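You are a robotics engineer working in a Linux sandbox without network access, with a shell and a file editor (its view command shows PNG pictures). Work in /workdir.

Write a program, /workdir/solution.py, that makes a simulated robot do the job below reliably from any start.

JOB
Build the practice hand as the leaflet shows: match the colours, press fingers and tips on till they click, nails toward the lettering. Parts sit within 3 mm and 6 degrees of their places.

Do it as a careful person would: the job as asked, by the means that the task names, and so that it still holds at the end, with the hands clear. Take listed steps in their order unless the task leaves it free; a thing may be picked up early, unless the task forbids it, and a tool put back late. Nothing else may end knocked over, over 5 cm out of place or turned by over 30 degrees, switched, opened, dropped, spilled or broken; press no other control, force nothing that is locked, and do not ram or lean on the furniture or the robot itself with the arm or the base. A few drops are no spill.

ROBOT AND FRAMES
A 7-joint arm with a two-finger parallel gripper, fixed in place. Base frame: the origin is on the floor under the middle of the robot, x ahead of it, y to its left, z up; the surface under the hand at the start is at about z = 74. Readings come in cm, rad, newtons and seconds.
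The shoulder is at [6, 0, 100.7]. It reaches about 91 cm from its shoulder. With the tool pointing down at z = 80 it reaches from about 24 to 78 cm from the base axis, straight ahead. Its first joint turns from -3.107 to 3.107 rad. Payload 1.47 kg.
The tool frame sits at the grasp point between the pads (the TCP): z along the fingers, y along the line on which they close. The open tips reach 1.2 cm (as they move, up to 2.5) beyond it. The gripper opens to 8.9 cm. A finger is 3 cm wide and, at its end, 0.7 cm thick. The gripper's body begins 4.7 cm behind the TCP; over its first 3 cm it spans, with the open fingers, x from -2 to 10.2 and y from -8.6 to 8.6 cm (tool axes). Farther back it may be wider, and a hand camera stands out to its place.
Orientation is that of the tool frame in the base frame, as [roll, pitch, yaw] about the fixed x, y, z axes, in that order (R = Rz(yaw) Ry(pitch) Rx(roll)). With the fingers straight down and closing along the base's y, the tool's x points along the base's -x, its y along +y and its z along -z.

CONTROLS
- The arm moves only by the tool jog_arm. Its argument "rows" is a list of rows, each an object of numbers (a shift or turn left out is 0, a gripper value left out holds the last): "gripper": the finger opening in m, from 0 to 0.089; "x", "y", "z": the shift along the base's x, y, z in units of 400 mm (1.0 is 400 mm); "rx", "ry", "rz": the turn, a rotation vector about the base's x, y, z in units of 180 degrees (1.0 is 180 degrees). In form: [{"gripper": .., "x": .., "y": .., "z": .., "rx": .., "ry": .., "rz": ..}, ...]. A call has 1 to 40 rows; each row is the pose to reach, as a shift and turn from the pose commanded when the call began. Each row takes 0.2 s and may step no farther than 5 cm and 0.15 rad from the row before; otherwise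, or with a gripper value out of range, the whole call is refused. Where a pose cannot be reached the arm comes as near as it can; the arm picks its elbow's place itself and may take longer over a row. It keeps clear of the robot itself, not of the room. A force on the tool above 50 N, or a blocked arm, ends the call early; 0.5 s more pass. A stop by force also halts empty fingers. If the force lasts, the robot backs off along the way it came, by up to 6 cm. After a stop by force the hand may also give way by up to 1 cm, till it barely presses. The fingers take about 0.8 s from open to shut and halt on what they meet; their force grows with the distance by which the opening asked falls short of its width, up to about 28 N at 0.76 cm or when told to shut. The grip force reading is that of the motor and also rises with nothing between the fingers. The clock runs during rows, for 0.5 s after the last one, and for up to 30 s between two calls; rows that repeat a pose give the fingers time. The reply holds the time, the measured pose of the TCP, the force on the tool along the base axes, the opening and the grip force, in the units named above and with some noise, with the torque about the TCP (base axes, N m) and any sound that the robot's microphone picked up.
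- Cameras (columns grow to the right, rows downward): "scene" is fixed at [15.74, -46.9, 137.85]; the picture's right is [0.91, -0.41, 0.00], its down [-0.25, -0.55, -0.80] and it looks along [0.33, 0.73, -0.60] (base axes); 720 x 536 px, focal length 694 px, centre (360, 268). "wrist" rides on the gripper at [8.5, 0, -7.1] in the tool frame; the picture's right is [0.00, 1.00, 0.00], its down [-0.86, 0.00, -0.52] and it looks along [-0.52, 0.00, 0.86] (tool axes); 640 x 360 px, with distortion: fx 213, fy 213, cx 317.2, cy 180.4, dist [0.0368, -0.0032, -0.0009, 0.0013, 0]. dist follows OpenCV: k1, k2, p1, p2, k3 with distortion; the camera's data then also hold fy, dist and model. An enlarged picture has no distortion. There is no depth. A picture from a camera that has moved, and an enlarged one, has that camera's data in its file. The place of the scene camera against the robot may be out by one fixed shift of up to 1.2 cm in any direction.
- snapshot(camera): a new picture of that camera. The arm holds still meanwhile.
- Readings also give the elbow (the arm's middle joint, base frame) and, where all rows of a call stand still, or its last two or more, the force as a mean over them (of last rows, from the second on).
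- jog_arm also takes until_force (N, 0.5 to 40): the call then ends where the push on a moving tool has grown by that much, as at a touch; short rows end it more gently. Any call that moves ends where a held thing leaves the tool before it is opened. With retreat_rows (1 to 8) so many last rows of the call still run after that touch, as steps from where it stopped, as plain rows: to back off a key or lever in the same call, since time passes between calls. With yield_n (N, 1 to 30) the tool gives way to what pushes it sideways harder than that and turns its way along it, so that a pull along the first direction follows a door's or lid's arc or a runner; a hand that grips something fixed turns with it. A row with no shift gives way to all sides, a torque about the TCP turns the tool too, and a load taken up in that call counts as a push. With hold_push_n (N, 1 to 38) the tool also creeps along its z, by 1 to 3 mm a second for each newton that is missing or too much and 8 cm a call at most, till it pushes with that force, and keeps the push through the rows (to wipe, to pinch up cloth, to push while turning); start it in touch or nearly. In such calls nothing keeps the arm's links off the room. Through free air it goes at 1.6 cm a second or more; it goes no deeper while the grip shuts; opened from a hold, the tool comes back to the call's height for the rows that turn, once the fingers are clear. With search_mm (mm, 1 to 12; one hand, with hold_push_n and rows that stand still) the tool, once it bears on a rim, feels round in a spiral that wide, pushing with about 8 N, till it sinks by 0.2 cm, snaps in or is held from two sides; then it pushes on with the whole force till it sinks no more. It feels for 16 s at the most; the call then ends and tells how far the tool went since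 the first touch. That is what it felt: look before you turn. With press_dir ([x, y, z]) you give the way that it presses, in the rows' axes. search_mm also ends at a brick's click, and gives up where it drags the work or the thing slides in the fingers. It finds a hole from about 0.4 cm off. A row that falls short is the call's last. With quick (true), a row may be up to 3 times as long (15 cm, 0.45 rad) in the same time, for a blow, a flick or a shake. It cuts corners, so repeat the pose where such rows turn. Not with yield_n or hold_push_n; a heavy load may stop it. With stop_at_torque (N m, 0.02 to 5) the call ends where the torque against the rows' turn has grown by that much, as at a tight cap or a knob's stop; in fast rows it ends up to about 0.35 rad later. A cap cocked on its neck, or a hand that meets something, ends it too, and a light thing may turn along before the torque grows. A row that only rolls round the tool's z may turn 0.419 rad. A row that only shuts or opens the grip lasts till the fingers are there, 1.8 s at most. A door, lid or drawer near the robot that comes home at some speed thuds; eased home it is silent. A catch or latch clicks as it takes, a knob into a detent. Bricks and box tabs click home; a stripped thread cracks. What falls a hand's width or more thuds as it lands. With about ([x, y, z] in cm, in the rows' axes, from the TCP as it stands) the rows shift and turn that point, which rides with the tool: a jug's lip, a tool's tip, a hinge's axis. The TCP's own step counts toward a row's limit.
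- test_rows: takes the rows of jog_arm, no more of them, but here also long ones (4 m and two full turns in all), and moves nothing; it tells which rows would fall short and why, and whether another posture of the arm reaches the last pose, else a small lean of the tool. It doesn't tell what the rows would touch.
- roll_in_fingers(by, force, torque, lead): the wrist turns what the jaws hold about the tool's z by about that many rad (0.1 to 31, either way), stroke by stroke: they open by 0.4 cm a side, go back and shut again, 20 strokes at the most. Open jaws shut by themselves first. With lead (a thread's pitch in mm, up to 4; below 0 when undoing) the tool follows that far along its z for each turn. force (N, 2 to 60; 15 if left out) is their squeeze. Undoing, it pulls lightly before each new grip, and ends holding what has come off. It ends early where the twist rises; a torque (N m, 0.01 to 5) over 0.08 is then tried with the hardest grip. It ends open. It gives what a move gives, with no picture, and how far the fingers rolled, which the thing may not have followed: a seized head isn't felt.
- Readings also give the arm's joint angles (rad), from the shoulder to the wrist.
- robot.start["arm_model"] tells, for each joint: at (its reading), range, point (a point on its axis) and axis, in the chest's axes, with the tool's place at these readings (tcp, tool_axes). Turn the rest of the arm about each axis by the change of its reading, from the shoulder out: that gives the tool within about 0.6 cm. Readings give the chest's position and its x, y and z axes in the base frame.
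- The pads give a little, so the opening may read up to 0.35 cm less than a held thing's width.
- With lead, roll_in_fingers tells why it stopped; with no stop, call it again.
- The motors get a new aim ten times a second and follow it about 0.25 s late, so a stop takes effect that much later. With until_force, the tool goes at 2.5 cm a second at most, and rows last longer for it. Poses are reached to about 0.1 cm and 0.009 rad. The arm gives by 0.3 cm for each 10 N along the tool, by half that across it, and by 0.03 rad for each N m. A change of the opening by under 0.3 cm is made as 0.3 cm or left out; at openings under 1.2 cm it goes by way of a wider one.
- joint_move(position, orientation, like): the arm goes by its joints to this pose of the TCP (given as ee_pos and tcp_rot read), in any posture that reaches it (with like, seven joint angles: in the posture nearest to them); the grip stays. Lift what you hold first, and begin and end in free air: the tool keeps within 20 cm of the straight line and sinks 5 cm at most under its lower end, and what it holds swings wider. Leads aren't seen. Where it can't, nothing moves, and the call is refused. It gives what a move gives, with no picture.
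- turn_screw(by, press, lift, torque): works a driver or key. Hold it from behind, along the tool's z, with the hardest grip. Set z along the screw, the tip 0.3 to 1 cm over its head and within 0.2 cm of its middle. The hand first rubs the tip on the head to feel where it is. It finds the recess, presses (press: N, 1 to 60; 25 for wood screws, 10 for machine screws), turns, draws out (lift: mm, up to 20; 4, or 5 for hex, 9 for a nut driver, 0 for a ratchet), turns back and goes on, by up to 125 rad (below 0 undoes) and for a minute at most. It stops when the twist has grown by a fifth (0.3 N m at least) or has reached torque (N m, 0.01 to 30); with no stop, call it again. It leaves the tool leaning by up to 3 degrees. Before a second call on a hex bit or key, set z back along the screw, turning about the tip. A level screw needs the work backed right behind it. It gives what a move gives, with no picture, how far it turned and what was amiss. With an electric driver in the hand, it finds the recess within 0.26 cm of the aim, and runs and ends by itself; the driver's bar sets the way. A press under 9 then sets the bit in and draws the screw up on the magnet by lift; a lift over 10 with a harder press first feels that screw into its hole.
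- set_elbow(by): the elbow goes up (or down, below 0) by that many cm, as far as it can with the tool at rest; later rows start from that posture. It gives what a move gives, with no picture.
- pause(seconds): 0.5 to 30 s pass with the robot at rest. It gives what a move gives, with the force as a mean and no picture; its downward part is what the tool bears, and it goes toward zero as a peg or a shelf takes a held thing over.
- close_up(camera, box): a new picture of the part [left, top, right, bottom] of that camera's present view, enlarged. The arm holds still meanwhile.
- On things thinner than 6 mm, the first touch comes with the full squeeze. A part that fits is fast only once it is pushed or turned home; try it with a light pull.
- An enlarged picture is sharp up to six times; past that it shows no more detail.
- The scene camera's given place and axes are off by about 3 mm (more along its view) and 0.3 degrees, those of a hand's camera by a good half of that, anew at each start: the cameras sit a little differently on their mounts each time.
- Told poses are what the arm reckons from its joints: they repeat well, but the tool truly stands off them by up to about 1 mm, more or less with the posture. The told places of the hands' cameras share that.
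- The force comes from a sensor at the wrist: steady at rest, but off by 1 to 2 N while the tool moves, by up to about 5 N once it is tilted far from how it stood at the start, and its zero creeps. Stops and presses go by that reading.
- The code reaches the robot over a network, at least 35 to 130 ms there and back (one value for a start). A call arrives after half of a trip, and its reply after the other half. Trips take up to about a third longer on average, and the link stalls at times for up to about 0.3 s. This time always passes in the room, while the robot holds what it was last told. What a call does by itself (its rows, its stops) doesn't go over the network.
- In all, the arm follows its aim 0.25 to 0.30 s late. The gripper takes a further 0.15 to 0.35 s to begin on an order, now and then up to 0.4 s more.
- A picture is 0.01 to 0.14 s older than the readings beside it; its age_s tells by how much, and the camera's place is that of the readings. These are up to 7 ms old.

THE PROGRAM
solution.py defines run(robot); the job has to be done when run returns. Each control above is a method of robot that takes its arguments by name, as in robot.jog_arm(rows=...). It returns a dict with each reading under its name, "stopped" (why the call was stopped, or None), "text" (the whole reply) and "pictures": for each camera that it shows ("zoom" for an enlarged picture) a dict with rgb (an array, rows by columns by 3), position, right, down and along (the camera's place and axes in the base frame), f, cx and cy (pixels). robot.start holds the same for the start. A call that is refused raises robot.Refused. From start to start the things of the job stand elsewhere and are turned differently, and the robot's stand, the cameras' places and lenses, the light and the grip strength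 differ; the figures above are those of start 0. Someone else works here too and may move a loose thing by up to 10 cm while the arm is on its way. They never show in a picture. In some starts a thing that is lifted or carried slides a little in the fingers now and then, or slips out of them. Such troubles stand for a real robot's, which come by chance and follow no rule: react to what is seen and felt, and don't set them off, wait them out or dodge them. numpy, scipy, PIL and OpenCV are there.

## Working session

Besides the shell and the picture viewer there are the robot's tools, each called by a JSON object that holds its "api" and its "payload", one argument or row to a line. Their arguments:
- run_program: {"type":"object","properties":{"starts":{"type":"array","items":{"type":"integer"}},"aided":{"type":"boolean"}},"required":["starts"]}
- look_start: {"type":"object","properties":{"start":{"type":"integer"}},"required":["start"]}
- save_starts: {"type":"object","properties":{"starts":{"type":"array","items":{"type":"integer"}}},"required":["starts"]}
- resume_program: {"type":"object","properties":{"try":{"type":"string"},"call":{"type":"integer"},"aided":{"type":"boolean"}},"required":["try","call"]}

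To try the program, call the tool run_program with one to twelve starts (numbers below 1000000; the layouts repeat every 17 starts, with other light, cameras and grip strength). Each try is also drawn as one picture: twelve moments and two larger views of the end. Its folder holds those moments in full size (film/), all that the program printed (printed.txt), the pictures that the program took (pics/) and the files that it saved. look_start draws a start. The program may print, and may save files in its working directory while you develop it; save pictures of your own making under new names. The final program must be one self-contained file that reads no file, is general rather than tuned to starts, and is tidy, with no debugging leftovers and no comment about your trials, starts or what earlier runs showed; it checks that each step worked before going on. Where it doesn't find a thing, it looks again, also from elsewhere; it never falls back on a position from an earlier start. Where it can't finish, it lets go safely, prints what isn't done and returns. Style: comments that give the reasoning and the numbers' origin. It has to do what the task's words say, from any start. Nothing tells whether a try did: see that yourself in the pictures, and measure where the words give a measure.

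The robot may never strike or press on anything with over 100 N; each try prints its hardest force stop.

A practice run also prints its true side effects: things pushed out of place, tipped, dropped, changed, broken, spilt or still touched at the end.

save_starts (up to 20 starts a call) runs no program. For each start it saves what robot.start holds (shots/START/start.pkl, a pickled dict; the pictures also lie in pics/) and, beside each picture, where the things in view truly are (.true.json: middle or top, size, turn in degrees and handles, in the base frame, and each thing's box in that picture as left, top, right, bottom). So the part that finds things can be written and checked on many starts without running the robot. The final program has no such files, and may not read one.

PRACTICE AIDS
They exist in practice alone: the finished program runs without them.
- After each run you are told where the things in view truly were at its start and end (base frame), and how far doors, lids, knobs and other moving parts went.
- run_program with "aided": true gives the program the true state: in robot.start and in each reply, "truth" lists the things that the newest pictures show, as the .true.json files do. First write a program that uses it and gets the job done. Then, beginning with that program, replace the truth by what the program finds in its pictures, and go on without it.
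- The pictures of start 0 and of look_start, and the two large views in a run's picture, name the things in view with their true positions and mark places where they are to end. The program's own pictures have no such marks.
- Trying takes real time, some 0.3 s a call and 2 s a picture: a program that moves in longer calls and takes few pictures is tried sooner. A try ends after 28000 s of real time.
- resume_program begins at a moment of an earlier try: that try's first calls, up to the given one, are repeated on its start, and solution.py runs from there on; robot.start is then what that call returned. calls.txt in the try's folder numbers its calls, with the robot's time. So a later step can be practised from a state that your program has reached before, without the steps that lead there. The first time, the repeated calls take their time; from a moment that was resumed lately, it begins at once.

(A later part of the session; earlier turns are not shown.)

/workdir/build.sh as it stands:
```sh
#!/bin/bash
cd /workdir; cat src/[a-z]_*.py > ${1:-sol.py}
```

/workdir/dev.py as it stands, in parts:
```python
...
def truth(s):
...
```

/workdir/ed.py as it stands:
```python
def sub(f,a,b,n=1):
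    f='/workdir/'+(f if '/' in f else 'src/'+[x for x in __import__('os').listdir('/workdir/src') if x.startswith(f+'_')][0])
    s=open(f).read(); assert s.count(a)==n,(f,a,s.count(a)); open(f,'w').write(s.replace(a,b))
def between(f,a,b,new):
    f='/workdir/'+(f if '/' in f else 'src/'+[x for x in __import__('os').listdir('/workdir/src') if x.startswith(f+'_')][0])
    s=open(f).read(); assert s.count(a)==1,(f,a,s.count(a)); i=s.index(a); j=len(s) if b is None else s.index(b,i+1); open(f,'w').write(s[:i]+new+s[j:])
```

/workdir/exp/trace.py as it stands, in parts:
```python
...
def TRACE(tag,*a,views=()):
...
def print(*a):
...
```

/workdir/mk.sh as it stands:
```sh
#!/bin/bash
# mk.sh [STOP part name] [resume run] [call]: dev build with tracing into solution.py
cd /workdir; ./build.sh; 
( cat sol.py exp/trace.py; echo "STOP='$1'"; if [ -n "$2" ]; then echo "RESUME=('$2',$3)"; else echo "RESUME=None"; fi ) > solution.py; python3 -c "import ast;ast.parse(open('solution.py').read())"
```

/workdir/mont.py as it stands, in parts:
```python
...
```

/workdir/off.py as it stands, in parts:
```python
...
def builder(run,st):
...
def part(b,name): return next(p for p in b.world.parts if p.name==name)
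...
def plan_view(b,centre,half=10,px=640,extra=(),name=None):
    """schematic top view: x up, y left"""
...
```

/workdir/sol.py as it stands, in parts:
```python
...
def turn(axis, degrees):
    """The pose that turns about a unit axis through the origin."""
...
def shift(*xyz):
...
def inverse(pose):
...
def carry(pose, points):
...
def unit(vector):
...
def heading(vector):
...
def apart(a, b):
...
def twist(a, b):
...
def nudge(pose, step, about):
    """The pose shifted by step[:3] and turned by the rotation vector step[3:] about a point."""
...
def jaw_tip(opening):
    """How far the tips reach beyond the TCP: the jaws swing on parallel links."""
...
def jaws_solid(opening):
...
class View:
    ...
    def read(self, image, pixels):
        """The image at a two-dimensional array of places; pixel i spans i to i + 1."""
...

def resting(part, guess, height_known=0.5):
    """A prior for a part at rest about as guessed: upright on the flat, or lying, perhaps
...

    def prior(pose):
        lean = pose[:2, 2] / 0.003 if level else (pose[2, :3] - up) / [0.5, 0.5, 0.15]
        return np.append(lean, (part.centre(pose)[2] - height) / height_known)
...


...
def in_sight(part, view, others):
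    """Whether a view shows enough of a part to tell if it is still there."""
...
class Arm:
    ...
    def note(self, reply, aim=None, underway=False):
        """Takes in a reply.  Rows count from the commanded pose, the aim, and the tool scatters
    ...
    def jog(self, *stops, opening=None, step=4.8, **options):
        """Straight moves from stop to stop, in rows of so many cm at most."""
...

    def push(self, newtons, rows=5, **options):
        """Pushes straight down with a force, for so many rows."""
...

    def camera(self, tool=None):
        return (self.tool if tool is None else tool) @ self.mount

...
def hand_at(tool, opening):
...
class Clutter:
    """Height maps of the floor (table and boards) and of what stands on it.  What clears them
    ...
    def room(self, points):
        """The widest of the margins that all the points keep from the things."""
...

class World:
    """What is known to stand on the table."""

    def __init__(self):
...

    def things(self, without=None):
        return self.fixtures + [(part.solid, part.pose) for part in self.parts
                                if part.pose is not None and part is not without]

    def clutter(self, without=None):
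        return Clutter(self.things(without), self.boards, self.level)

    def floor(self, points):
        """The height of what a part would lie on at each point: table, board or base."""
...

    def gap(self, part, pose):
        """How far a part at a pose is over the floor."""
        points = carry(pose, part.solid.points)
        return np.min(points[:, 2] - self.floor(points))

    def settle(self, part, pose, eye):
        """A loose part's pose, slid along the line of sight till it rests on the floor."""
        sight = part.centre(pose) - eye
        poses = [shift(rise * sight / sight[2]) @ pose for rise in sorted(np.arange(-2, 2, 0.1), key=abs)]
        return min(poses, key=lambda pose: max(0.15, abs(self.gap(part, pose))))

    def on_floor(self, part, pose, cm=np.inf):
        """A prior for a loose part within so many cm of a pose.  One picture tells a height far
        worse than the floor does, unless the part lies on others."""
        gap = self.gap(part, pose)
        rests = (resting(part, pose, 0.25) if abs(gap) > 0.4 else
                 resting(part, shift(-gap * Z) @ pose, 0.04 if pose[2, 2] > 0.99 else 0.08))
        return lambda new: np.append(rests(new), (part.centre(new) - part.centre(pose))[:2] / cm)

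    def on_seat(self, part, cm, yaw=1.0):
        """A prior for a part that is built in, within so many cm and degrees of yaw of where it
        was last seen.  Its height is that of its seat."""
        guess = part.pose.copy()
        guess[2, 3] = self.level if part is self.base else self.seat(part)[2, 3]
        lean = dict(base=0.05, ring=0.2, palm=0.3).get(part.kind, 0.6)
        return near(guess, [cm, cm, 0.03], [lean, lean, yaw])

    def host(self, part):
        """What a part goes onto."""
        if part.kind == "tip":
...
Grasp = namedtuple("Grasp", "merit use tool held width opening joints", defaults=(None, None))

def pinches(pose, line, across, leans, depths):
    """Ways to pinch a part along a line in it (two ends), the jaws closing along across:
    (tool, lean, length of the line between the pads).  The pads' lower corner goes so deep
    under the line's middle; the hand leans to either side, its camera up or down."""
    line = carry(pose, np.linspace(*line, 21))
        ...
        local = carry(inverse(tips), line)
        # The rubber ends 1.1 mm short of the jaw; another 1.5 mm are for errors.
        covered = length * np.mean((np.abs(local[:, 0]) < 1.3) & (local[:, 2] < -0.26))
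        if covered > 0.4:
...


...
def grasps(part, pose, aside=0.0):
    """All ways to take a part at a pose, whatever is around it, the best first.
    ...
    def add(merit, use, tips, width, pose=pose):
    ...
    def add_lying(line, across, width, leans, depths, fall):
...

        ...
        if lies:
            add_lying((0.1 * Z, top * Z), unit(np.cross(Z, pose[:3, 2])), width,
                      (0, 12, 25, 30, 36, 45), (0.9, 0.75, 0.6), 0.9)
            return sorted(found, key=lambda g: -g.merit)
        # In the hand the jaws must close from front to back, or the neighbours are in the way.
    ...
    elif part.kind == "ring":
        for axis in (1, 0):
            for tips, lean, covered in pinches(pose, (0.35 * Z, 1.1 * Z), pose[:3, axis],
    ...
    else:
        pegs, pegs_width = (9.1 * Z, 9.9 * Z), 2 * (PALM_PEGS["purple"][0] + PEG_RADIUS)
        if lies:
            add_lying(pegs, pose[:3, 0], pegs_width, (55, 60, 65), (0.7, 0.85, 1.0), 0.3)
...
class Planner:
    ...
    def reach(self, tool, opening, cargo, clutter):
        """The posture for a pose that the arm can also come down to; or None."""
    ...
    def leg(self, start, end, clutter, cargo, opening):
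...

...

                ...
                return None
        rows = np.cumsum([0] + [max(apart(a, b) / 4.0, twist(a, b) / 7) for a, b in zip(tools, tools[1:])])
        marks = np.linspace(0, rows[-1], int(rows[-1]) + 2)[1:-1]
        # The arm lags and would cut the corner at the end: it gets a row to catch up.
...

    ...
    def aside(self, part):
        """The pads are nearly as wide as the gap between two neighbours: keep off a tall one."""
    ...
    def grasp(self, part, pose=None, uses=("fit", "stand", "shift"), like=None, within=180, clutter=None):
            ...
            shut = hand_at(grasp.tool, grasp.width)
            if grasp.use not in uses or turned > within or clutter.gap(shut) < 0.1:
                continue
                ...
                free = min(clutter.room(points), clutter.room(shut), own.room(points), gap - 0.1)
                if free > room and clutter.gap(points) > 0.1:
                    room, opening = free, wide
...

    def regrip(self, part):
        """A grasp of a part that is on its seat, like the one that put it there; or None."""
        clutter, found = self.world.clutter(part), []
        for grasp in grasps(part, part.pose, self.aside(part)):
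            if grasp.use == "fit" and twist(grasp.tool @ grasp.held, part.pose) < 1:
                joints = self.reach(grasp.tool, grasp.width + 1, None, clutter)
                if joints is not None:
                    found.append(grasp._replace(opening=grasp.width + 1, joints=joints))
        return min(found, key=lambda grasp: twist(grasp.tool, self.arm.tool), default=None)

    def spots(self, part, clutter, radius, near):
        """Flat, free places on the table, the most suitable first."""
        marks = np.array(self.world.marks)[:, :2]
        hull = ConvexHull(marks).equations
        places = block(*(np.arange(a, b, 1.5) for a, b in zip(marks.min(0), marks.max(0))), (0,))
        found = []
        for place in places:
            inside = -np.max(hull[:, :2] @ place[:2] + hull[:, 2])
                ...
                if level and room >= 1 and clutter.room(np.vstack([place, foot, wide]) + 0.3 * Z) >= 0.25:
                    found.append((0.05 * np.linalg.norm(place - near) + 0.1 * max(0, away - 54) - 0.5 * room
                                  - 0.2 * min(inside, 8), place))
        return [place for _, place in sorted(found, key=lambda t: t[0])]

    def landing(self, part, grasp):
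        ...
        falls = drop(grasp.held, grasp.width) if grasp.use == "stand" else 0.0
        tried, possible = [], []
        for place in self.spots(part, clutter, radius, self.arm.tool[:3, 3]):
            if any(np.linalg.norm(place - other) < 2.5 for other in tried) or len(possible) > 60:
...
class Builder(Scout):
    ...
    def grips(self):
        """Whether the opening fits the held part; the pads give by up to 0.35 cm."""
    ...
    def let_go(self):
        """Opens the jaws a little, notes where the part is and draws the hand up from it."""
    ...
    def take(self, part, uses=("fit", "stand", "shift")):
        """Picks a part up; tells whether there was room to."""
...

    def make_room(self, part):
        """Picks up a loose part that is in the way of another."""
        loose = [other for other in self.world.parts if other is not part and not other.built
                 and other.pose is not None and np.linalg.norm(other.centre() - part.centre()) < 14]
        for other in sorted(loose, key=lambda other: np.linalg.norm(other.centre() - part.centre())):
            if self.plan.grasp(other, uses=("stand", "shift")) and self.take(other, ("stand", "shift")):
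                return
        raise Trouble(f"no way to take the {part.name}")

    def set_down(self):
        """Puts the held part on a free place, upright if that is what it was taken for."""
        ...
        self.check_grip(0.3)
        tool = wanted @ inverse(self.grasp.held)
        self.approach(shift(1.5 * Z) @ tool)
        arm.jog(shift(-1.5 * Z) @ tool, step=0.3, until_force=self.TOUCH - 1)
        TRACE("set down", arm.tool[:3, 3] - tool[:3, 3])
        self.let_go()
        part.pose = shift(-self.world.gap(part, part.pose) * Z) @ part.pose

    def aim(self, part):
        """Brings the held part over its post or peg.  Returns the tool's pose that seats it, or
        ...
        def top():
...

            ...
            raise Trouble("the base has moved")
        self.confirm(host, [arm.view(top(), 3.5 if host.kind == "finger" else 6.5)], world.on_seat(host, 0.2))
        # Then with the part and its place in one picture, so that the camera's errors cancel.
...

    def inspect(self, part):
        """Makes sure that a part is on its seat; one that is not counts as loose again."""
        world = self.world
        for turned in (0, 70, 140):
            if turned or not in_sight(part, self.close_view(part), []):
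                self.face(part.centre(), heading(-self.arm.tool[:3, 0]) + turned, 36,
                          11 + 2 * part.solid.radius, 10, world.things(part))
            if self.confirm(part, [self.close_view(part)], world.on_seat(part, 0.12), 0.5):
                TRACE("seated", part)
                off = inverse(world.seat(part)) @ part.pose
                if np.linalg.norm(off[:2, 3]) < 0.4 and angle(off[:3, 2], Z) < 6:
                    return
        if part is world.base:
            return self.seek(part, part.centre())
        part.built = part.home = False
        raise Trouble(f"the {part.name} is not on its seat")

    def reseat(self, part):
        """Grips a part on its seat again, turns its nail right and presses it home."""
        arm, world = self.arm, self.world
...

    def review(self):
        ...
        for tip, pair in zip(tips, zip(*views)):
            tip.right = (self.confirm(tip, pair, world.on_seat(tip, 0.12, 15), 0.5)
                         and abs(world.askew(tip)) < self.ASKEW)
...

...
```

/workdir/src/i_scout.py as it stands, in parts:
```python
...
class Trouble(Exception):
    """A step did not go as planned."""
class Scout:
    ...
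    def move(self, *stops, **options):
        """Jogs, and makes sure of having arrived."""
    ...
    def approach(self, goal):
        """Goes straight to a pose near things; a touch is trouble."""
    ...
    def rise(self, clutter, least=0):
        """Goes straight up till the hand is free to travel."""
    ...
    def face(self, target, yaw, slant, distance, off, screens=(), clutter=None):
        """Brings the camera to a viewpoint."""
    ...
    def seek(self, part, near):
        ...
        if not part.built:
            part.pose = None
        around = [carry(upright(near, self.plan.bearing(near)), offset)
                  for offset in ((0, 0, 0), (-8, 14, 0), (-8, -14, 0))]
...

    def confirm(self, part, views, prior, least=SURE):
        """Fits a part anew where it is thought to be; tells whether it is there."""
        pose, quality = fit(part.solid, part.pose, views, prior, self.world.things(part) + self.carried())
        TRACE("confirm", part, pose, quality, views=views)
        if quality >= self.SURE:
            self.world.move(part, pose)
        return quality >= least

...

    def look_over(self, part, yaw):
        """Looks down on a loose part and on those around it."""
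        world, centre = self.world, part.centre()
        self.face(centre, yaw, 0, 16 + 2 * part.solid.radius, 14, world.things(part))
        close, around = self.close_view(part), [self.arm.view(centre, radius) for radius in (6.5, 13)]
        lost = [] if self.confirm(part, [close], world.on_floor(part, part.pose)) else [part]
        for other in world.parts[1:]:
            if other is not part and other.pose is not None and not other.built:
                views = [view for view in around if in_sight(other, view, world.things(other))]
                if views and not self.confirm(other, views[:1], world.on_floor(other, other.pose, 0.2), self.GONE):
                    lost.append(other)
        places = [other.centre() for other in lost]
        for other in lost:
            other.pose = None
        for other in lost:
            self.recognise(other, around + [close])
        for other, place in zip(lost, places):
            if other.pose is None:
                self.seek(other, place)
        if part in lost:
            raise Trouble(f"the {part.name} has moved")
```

```bash
cd /workdir; cp src_bak2/*.py src/
python3 - <<'EOF'
from ed import *
between('f','    def push(self','    def camera(self','''    def push(self, newtons, rows=5):
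        """Pushes straight down with a force, for so many rows.  Under load the arm strays outward
        and the palm tips on its post: the tool has to give way sideways, or a part jams."""
        self.note(self.robot.jog_arm(rows=[dict(z=0.0)] * rows, hold_push_n=newtons, yield_n=2,
                                     press_dir=[0, 0, -1]))

''')
# world
sub('g','''    def things(self, without=None):
        return self.fixtures + [(part.solid, part.pose) for part in self.parts
                                if part.pose is not None and part is not without]

    def clutter(self, without=None):
        return Clutter(self.things(without), self.boards, self.level)
''','''    def things(self, *without):
        return self.fixtures + [(part.solid, part.pose) for part in self.parts
                                if part.pose is not None and part not in without]

    def clutter(self, *without):
        return Clutter(self.things(*without), self.boards, self.level)

    def loose(self, near, within, *without):
        """The loose parts within so many cm of a point, the nearest first."""
        away = {part: np.linalg.norm((part.centre() - near)[:2]) for part in self.parts
                if part.pose is not None and not part.built and part not in without}
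        return sorted((part for part in away if away[part] < within), key=away.get)
''')
between('g','    def gap(self, part, pose)','    def on_seat(','''    def gap(self, part, pose):
        """How far a part at a pose is over the floor.  One that stands or lies level rests on
        what is under its middle; one that leans, on whatever it meets first."""
        points = carry(pose, part.solid.points)
        leans = LEVEL < abs(pose[2, 2]) < np.sqrt(1 - LEVEL ** 2)
        return np.min(points[:, 2] - self.floor(points if leans else part.centre(pose)))

    def settle(self, part, pose, eye):
        """A loose part's pose, slid along the line of sight till it rests on the floor."""
        sight = part.centre(pose) - eye
        poses = [shift(rise * sight / sight[2]) @ pose for rise in sorted(np.arange(-2, 2, 0.1), key=abs)]
        return min(poses, key=lambda pose: max(0.15, abs(self.gap(part, pose))))

    def on_floor(self, part, pose, cm=np.inf):
        """A prior for a loose part within so many cm of a pose.  Pictures from above tell its
        height and its pitch far worse than the floor does, unless it lies on other things."""
        centre, level = part.centre(pose), part.kind in ("finger", "tip") and abs(pose[2, 2]) < LEVEL
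        if level:       # its taper lets the far end down by 1 to 3 degrees
            pitch = unit(np.cross(Z, pose[:3, 2])) * (pose[2, 2] + 0.03)
            pose = nudge(pose, np.append([0, 0, 0], pitch), centre)
        gap = self.gap(part, pose)
        if gap > 0.4:
            rests = resting(part, pose, 0.25)
        else:
            rests = resting(part, shift(-gap * Z) @ pose, 0.04 if pose[2, 2] > 0.99 else 0.08,
                            0.04 if level else 0.15)
        return lambda new: np.append(rests(new), (part.centre(new) - centre)[:2] / cm)

''')
sub('g','''class World:
    """What is known to stand on the table."""
''','''LEVEL = 0.12      # a slope: the longest finger has 0.14 with one end on a board's edge


class World:
    """What is known to stand on the table."""
''')
sub('d','def resting(part, guess, height_known=0.5):','def resting(part, guess, height_known=0.5, pitch_known=0.15):')
sub('d','[0.5, 0.5, 0.15]','[0.5, 0.5, pitch_known]')
EOF
grep -n "things(\|clutter(" src/*.py | grep -v "def " | cut -c1-150
```

```text
src/g_room.py:113:        return Clutter(self.things(*without), self.boards, self.level)
src/h_plan.py:242:        clutter = clutter or self.world.clutter(part)
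src/h_plan.py:277:        clutter, found = self.world.clutter(part), []
src/h_plan.py:306:        clutter = self.world.clutter(part)
src/i_scout.py:63:        clutter = self.world.clutter()
src/i_scout.py:69:        clutter = clutter or self.world.clutter()
src/i_scout.py:79:        self.rise(self.world.clutter() if self.world.boards else sky)
src/i_scout.py:153:        others = [thing for thing in world.things(part) if part is not world.base or thing in world.fixtures]
src/i_scout.py:190:        pose, quality = fit(part.solid, part.pose, views, prior, self.world.things(part) + self.carried())
src/i_scout.py:202:        self.face(centre, yaw, 0, 16 + 2 * part.solid.radius, 14, world.things(part))
src/i_scout.py:207:                views = [view for view in around if in_sight(other, view, world.things(other))]
src/j_build.py:62:        self.rise(self.world.clutter(), 2)
src/j_build.py:67:        self.move(self.plan.above(grasp.tool, grasp.opening, None, self.world.clutter(), 2),
src/j_build.py:108:        self.rise(world.clutter(), 2)
src/j_build.py:145:            seats = self.plan.seats(part, self.grasp.held, world.clutter(), 0.12)
src/j_build.py:155:        self.face(top(), heading(-seat()[0][:3, 0]), 0, 15, 4, world.things())
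src/j_build.py:230:                          11 + 2 * part.solid.radius, 10, world.things(part))
src/j_build.py:247:        self.rise(world.clutter(), 2)
src/j_build.py:329:                return self.rise(self.world.clutter(), 10)
```

```bash
cd /workdir; python3 - <<'EOF'
from ed import *
sub('g','''        if gap > 0.4:
            rests = resting(part, pose, 0.25)
        else:
            rests = resting(part, shift(-gap * Z) @ pose, 0.04 if pose[2, 2] > 0.99 else 0.08,
                            0.04 if level else 0.15)
''','''        known = 0.25 if abs(gap) > 0.4 else 0.04 if pose[2, 2] > 0.99 else 0.08
        rests = resting(part, shift(-gap * (gap < 0.4) * Z) @ pose, known, 0.04 if level else 0.15)
''')
# shallow pinches
sub('h','def pinches(pose, line, across, leans, depths):','def pinches(pose, line, across, leans, depths, bite=0.26):')
sub('h','''    under the line's middle; the hand leans to either side, its camera up or down."""''',
'''    under the line's middle; the hand leans to either side, its camera up or down.  The line
    counts where the tips reach past it by bite: the rubber ends 1.1 mm short of them, and
    another 1.5 mm are for errors."""''')
sub('h','''        # The rubber ends 1.1 mm short of the jaw; another 1.5 mm are for errors.
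        covered = length * np.mean((np.abs(local[:, 0]) < 1.3) & (local[:, 2] < -0.26))''',
'''        covered = length * np.mean((np.abs(local[:, 0]) < 1.3) & (local[:, 2] < -bite))''')
sub('h','''            add_lying((0.1 * Z, top * Z), unit(np.cross(Z, pose[:3, 2])), width,
                      (0, 12, 25, 30, 36, 45), (0.9, 0.75, 0.6), 0.9)
''','''            line, across = (0.1 * Z, top * Z), unit(np.cross(Z, pose[:3, 2]))
            add_lying(line, across, width, (0, 12, 25, 30, 36, 45), (0.9, 0.75, 0.6), 0.9)
            # Beside a pin or a board's edge the jaws get down no farther than to its axis.  The
            # rubber still holds a round part 20 degrees above its widest, enough to move it.
            for depth in np.arange(0.45, -0.2, -0.1):
                for tips, lean, covered in pinches(pose, line, across, (0, 10), (depth,), -0.18):
                    add(min(covered, 1.5) - 0.02 * lean + 3 * depth - 6, "shift", tips, width)
''')
between('h','''        for axis in (1, 0):''','''    else:
        pegs, pegs_width''','''        for yaw in range(0, 180, 15):
            # Across a diagonal the ring may turn in the jaws: such a grip only moves it.
            uses = ((0, "fit"), (-3, "shift")) if yaw % 90 == 0 else ((-4, "shift"),)
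            across = (pose @ turn(Z, yaw))[:3, 0]
            width = np.ptp(part.solid.points @ turn(Z, yaw)[:3, 0])
            for tips, lean, covered in pinches(pose, (0.35 * Z, 1.1 * Z), across,
                                               (0, 15, 30, 40, 50, 58), (0.55, 0.7)):
                off = abs(carry(inverse(tips), carry(pose, 0.7 * Z))[0])
                for merit, use in uses * bool(off < 1.0):
                    add(merit + covered - 0.02 * lean - 0.3 * off + 0.14 * (5.8 - width), use, tips, width)
''')
sub('h','clutter.gap(shut) < 0.1:','clutter.gap(shut) < 0.06:')
sub('h','if free > room and clutter.gap(points) > 0.1:','if free > room and clutter.gap(points) > 0.06:')
between('h','    def regrip(self, part):','    def spots(','''    def regrip(self, part):
        """A grasp of a part that is on its seat, like the one that put it there; or None.  The
        hand leans if it has to: over the thumb its body would meet the tip of the next finger."""
        clutter, found = self.world.clutter(part), []
        for grasp, lean in itertools.product(grasps(part, part.pose, self.aside(part)), (0, 15, -15, 30, -30)):
            if grasp.use == "fit" and twist(grasp.tool @ grasp.held, part.pose) < 1:
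                pads = shift(0, 0, jaw_tip(grasp.width))
                tool = shift(0.02 * abs(lean) * Z) @ grasp.tool @ pads @ turn(Y, lean) @ inverse(pads)
                wide = grasp.width + 1
                body = hand_at(tool, wide)[hand_at(np.eye(4), wide)[:, 2] < -2]
                joints = self.reach(tool, wide, None, clutter) if clutter.room(body) >= 0.25 else None
                if joints is not None:
                    found.append(Grasp(-abs(lean) - twist(tool, self.arm.tool) / 20, "fit", tool,
                                       inverse(tool) @ part.pose, grasp.width, wide, joints))
        return max(found, key=lambda grasp: grasp.merit, default=None)

''')
sub('h','''                    found.append((0.05 * np.linalg.norm(place - near) + 0.1 * max(0, away - 54) - 0.5 * room
                                  - 0.2 * min(inside, 8), place))''','''                    # A part within 10 cm of another may be in the way when that one is taken.
                    crowd = sum(10 - np.linalg.norm((other.centre() - place)[:2])
                                for other in self.world.loose(place, 10, part))
                    found.append((0.05 * np.linalg.norm(place - near) + 0.1 * max(0, away - 54) - 0.5 * room
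                                  - 0.2 * min(inside, 8) + 0.2 * crowd, place))''')
sub('h','''        tried, possible = [], []
''','''        tried, possible = [(miss @ grasp.held)[:3, 3] for miss in part.misses], []
''')
sub('h','''        rows = np.cumsum([0] + [max(apart(a, b) / 4.0, twist(a, b) / 7) for a, b in zip(tools, tools[1:])])
''','''        # On the way down the tool goes at half speed: there the table would back a knock.
        rows = np.cumsum([0] + [max(apart(a, b) / 4.0, twist(a, b) / 7, (a[2, 3] - b[2, 3]) / 2.0)
                                for a, b in zip(tools, tools[1:])])
''')
EOF
./build.sh; cat > /tmp/a.py <<'EOF'
from off import *
ims=[]
for run,call,nm in (('021_start4',199,'red tip'),('021_start4',354,'red tip'),('021_start15',272,'orange finger'),('021_start15',424,'orange finger'),('021_start13',66,'ring')):
    b=builder(run,call); p=part(b,nm); p.misses=[]; t=time.time(); g=b.plan.grasp(p); print(run,call,nm,'%.1fs'%(time.time()-t))
    if g: TRACE('grasp',p,g); print('   tip z',carry(g.tool,[0,0,jaw_tip(g.width)])[2]-p.centre()[2])
    ims.append(plan_view(b,p.centre(),12 if nm!='ring' else 22,500,[(jaws_solid(g.opening),g.tool)] if g else []))
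ims.append(ims[0]*0)
cv2.imwrite('/tmp/m.png',np.vstack([np.hstack(ims[:3]),np.hstack(ims[3:])]))
b=builder('021_start6',794); p=part(b,'red tip'); g=b.plan.regrip(p); TRACE('grasp',p,g)
for nm in ('orange tip','green tip','blue tip','purple tip'): p=part(b,nm); g=b.plan.regrip(p); TRACE('grasp',p,g)
EOF
python3 -c "exec(open('/tmp/a.py').read())"
```

```text
021_start4 199 red tip 0.4s
0 t0 grasp red tip shift merit -4.28 lean 11 camz -0.19 w 2.12 open 3.32 q [0.7 0.6 -0.0 1.7 0.1 1.0 0.3]
   tip z -0.16395983369027078
021_start4 354 red tip 0.3s
0 t0 grasp red tip shift merit -4.23 lean 11 camz -0.19 w 2.12 open 2.92 q [0.7 0.6 -0.0 1.8 0.1 1.0 0.3]
   tip z -0.05891510158205904
021_start15 272 orange finger 0.9s
0 t0 grasp orange finger shift merit -3.73 lean 6 camz -0.10 w 1.90 open 3.10 q [0.6 0.6 0.0 1.8 -0.0 0.8 -0.0]
   tip z -0.12501834828327674
021_start15 424 orange finger 0.4s
0 t0 grasp orange finger stand merit 0.20 lean 22 camz -0.38 w 1.90 open 2.46 q [0.6 0.8 0.0 1.4 -0.0 1.3 -0.0]
   tip z -0.0655054083705977
021_start13 66 ring 1.3s
0 t0 grasp ring shift merit -5.44 lean 34 camz 0.56 w 5.85 open 7.05 q [1.5 1.3 -0.2 0.8 -0.2 0.6 0.8]
   tip z 0.26568390646130524
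0 t0 grasp red tip fit merit -17.70 lean 15 camz 0.26 w 2.12 open 3.12 q [1.5 0.3 -0.0 2.0 -0.3 0.7 1.1]
0 t0 grasp orange tip fit merit -2.95 lean 1 camz 0.00 w 1.88 open 2.88 q [1.4 0.4 -0.1 1.6 0.0 1.2 0.7]
0 t0 grasp green tip fit merit -3.09 lean 1 camz 0.00 w 1.88 open 2.88 q [1.4 0.5 -0.1 1.4 0.0 1.2 0.6]
0 t0 grasp blue tip fit merit -3.03 lean 1 camz -0.00 w 1.88 open 2.88 q [1.3 0.6 -0.1 1.3 0.0 1.2 0.6]
0 t0 grasp purple tip fit merit -3.00 lean 1 camz -0.00 w 1.73 open 2.73 q [1.3 0.7 -0.1 1.2 0.0 1.3 0.6]
```

```bash
cd /workdir; python3 - <<'EOF'
from ed import *
between('i','    def look_over(self, part, yaw):',None,'''    def look_over(self, part, yaw):
        """Looks down on a loose part and on those around it.  It takes a second viewpoint to
        tell how one lies that does not stand."""
        world, centre = self.world, part.centre()
        close, around = [], []
        for slant in (0,) if part.pose[2, 2] > 0.99 else (0, 24):
            self.face(centre, yaw, slant, 16 + 2 * part.solid.radius, 14, world.things(part))
            close.append(self.close_view(part))
            around.append([self.arm.view(centre, radius) for radius in (6.5, 13)])
        lost = [] if self.confirm(part, close, world.on_floor(part, part.pose)) else [part]
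        for other in world.loose(centre, 20, part):
            views = [view for pair in around
                     for view in [view for view in pair if in_sight(other, view, world.things(other))][:1]]
            if views and not self.confirm(other, views, world.on_floor(other, other.pose, 0.2), self.GONE):
                lost.append(other)
        places = [other.centre() for other in lost]
        for other in lost:
            other.pose = None
        for other in lost:
            self.recognise(other, sum(around, close))
        for other, place in zip(lost, places):
            if other.pose is None:
                self.seek(other, place)
        if part in lost:
            raise Trouble(f"the {part.name} has moved")

    def check_base(self, target, yaw):
        """Looks straight down on a point of the hand, and makes sure that the base is where it was."""
        world, base = self.world, self.world.base
        self.face(target, yaw, 0, 15, 4, world.things())
        if not self.confirm(base, [self.arm.view(base.centre(), 10)], world.on_seat(base, 0.15)):
            self.seek(base, base.centre())
            raise Trouble("the base has moved")
''')
sub('i','''    def confirm(self, part, views, prior, least=SURE):
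        """Fits a part anew where it is thought to be; tells whether it is there."""''','''    def confirm(self, part, views, prior, least=SURE, sure=SURE):
        """Fits a part anew where it is thought to be; tells whether it is there.  The fit is
        kept if it is sure."""''')
sub('i','''        if quality >= self.SURE:
            self.world.move(part, pose)''','''        if quality >= sure:
            self.world.move(part, pose)''')
sub('h','''    def regrip(self, part):''','''    def blocker(self, part, *waiting):
        """A loose part that can be taken and has to go before another can; or None."""
        around = self.world.loose(part.centre(), 14, part, *waiting)
        for count, other in enumerate(around, 1):
            if self.grasp(part, clutter=self.world.clutter(part, *around[:count])):
                return other if self.grasp(other, uses=("stand", "shift")) else self.blocker(other, part, *waiting)

    def regrip(self, part):''')
between('j','    def make_room(self, part):','    def set_down(self):','''    def make_room(self, part):
        """Picks up a loose part that is in the way of another."""
        other = self.plan.blocker(part)
        if other is None:
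            raise Trouble(f"no way to take the {part.name}")
        self.take(other, ("stand", "shift"))

''')
between('j','''        tool = wanted @ inverse(self.grasp.held)
''','''        self.let_go()
        part.pose = shift(-self''','''        tool = wanted @ inverse(self.grasp.held)
        part.misses.append(tool)            # if something is met here, another place is next
        self.approach(shift(1.5 * Z) @ tool)
        arm.jog(shift(-1.5 * Z) @ tool, step=0.3, until_force=self.TOUCH - 1)
        TRACE("set down", arm.tool[:3, 3] - tool[:3, 3])
        if arm.tool[2, 3] > tool[2, 3] + 0.6 and self.grips():
            raise Trouble(f"something is under the {part.name}")
''')
sub('j','''        part.pose = None
        self.rise(world.clutter(), 2)''','''        part.pose, part.misses = None, []
        self.rise(world.clutter(), 2)''')
between('j','''        self.face(top(), heading(-seat()[0][:3, 0]), 0, 15, 4''','''        self.confirm(host, [arm.view(top()''','''        self.check_base(top(), heading(-seat()[0][:3, 0]))
''')
between('j','    def inspect(self, part):','    def reseat(self, part):','''    def inspect(self, part):
        """Makes sure that a part is on its seat; one that is not counts as loose again."""
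        world, yaw = self.world, heading(-self.arm.tool[:3, 0])
        if part is not world.base:
            seat = world.seat(part)
            world.move(part, seat @ turn(Z, heading((inverse(seat) @ part.pose)[:3, 0])))
        for turned in (0, 70, 140):
            if turned or not in_sight(part, self.close_view(part), []):
                self.face(part.centre(), yaw + turned, 36, 11 + 2 * part.solid.radius, 10, world.things(part))
            # What was felt to go home needs less proof.
            if self.confirm(part, [self.close_view(part)], world.on_seat(part, 0.12),
                            self.GONE if part.home else self.SURE):
                return TRACE("seated", part)
        self.check_base(part.centre(), yaw)
        if part is not world.base:
            part.built = part.home = False
            raise Trouble(f"the {part.name} is not on its seat")

''')
sub('j','''            tip.right = (self.confirm(tip, pair, world.on_seat(tip, 0.12, 15), 0.5)''','''            tip.right = (self.confirm(tip, pair, world.on_seat(tip, 0.12, 15), 0.5, 0.5)''')
sub('j','''                return TRACE("seated", part)
''','''                TRACE("seated", part)
                return
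''')
EOF
grep -n "def seek" -A14 src/i_scout.py | head -5; cat exp/trace.py | grep -n "NAMES" | head -3; python3 - <<'EOF'
import json,glob
from dev import truth
for s in (0,6,13):
    print(s,{k:(v['centre'],v['yaw'],v['size']) for k,v in truth(s).items() if 'board' in k or 'leaf' in k or 'cloth' in k})
EOF
```

```text
175:    def seek(self, part, near):
176-        """Searches for a part: about a point first, then all over the table."""
177-        world = self.world
178-        if not part.built:
179-            part.pose = None
5:NAMES=lambda p:{'base':'hand base','ring':'wrist ring','palm':'plastic palm'}.get(p.kind) or ('plastic thumb' if p.name=='red finger' else p.colour+(' pegged finger' if p.kind=='finger' else ' nailed fingertip'))
26:    t=G.truth.get(NAMES(part))
0 {'parts board18': ([48.0, 47.5, 75.2], -90.0, [18.0, 20.0, 2.4])}
6 {'parts board19': ([38.9, 43.1, 74.8], -45.0, [19.0, 25.0, 1.6])}
13 {'parts board19': ([42.4, 46.7, 74.8], -45.0, [19.0, 25.0, 1.6])}
```

```bash
cd /workdir; ./mk.sh ring
```

```text
(no output)
```

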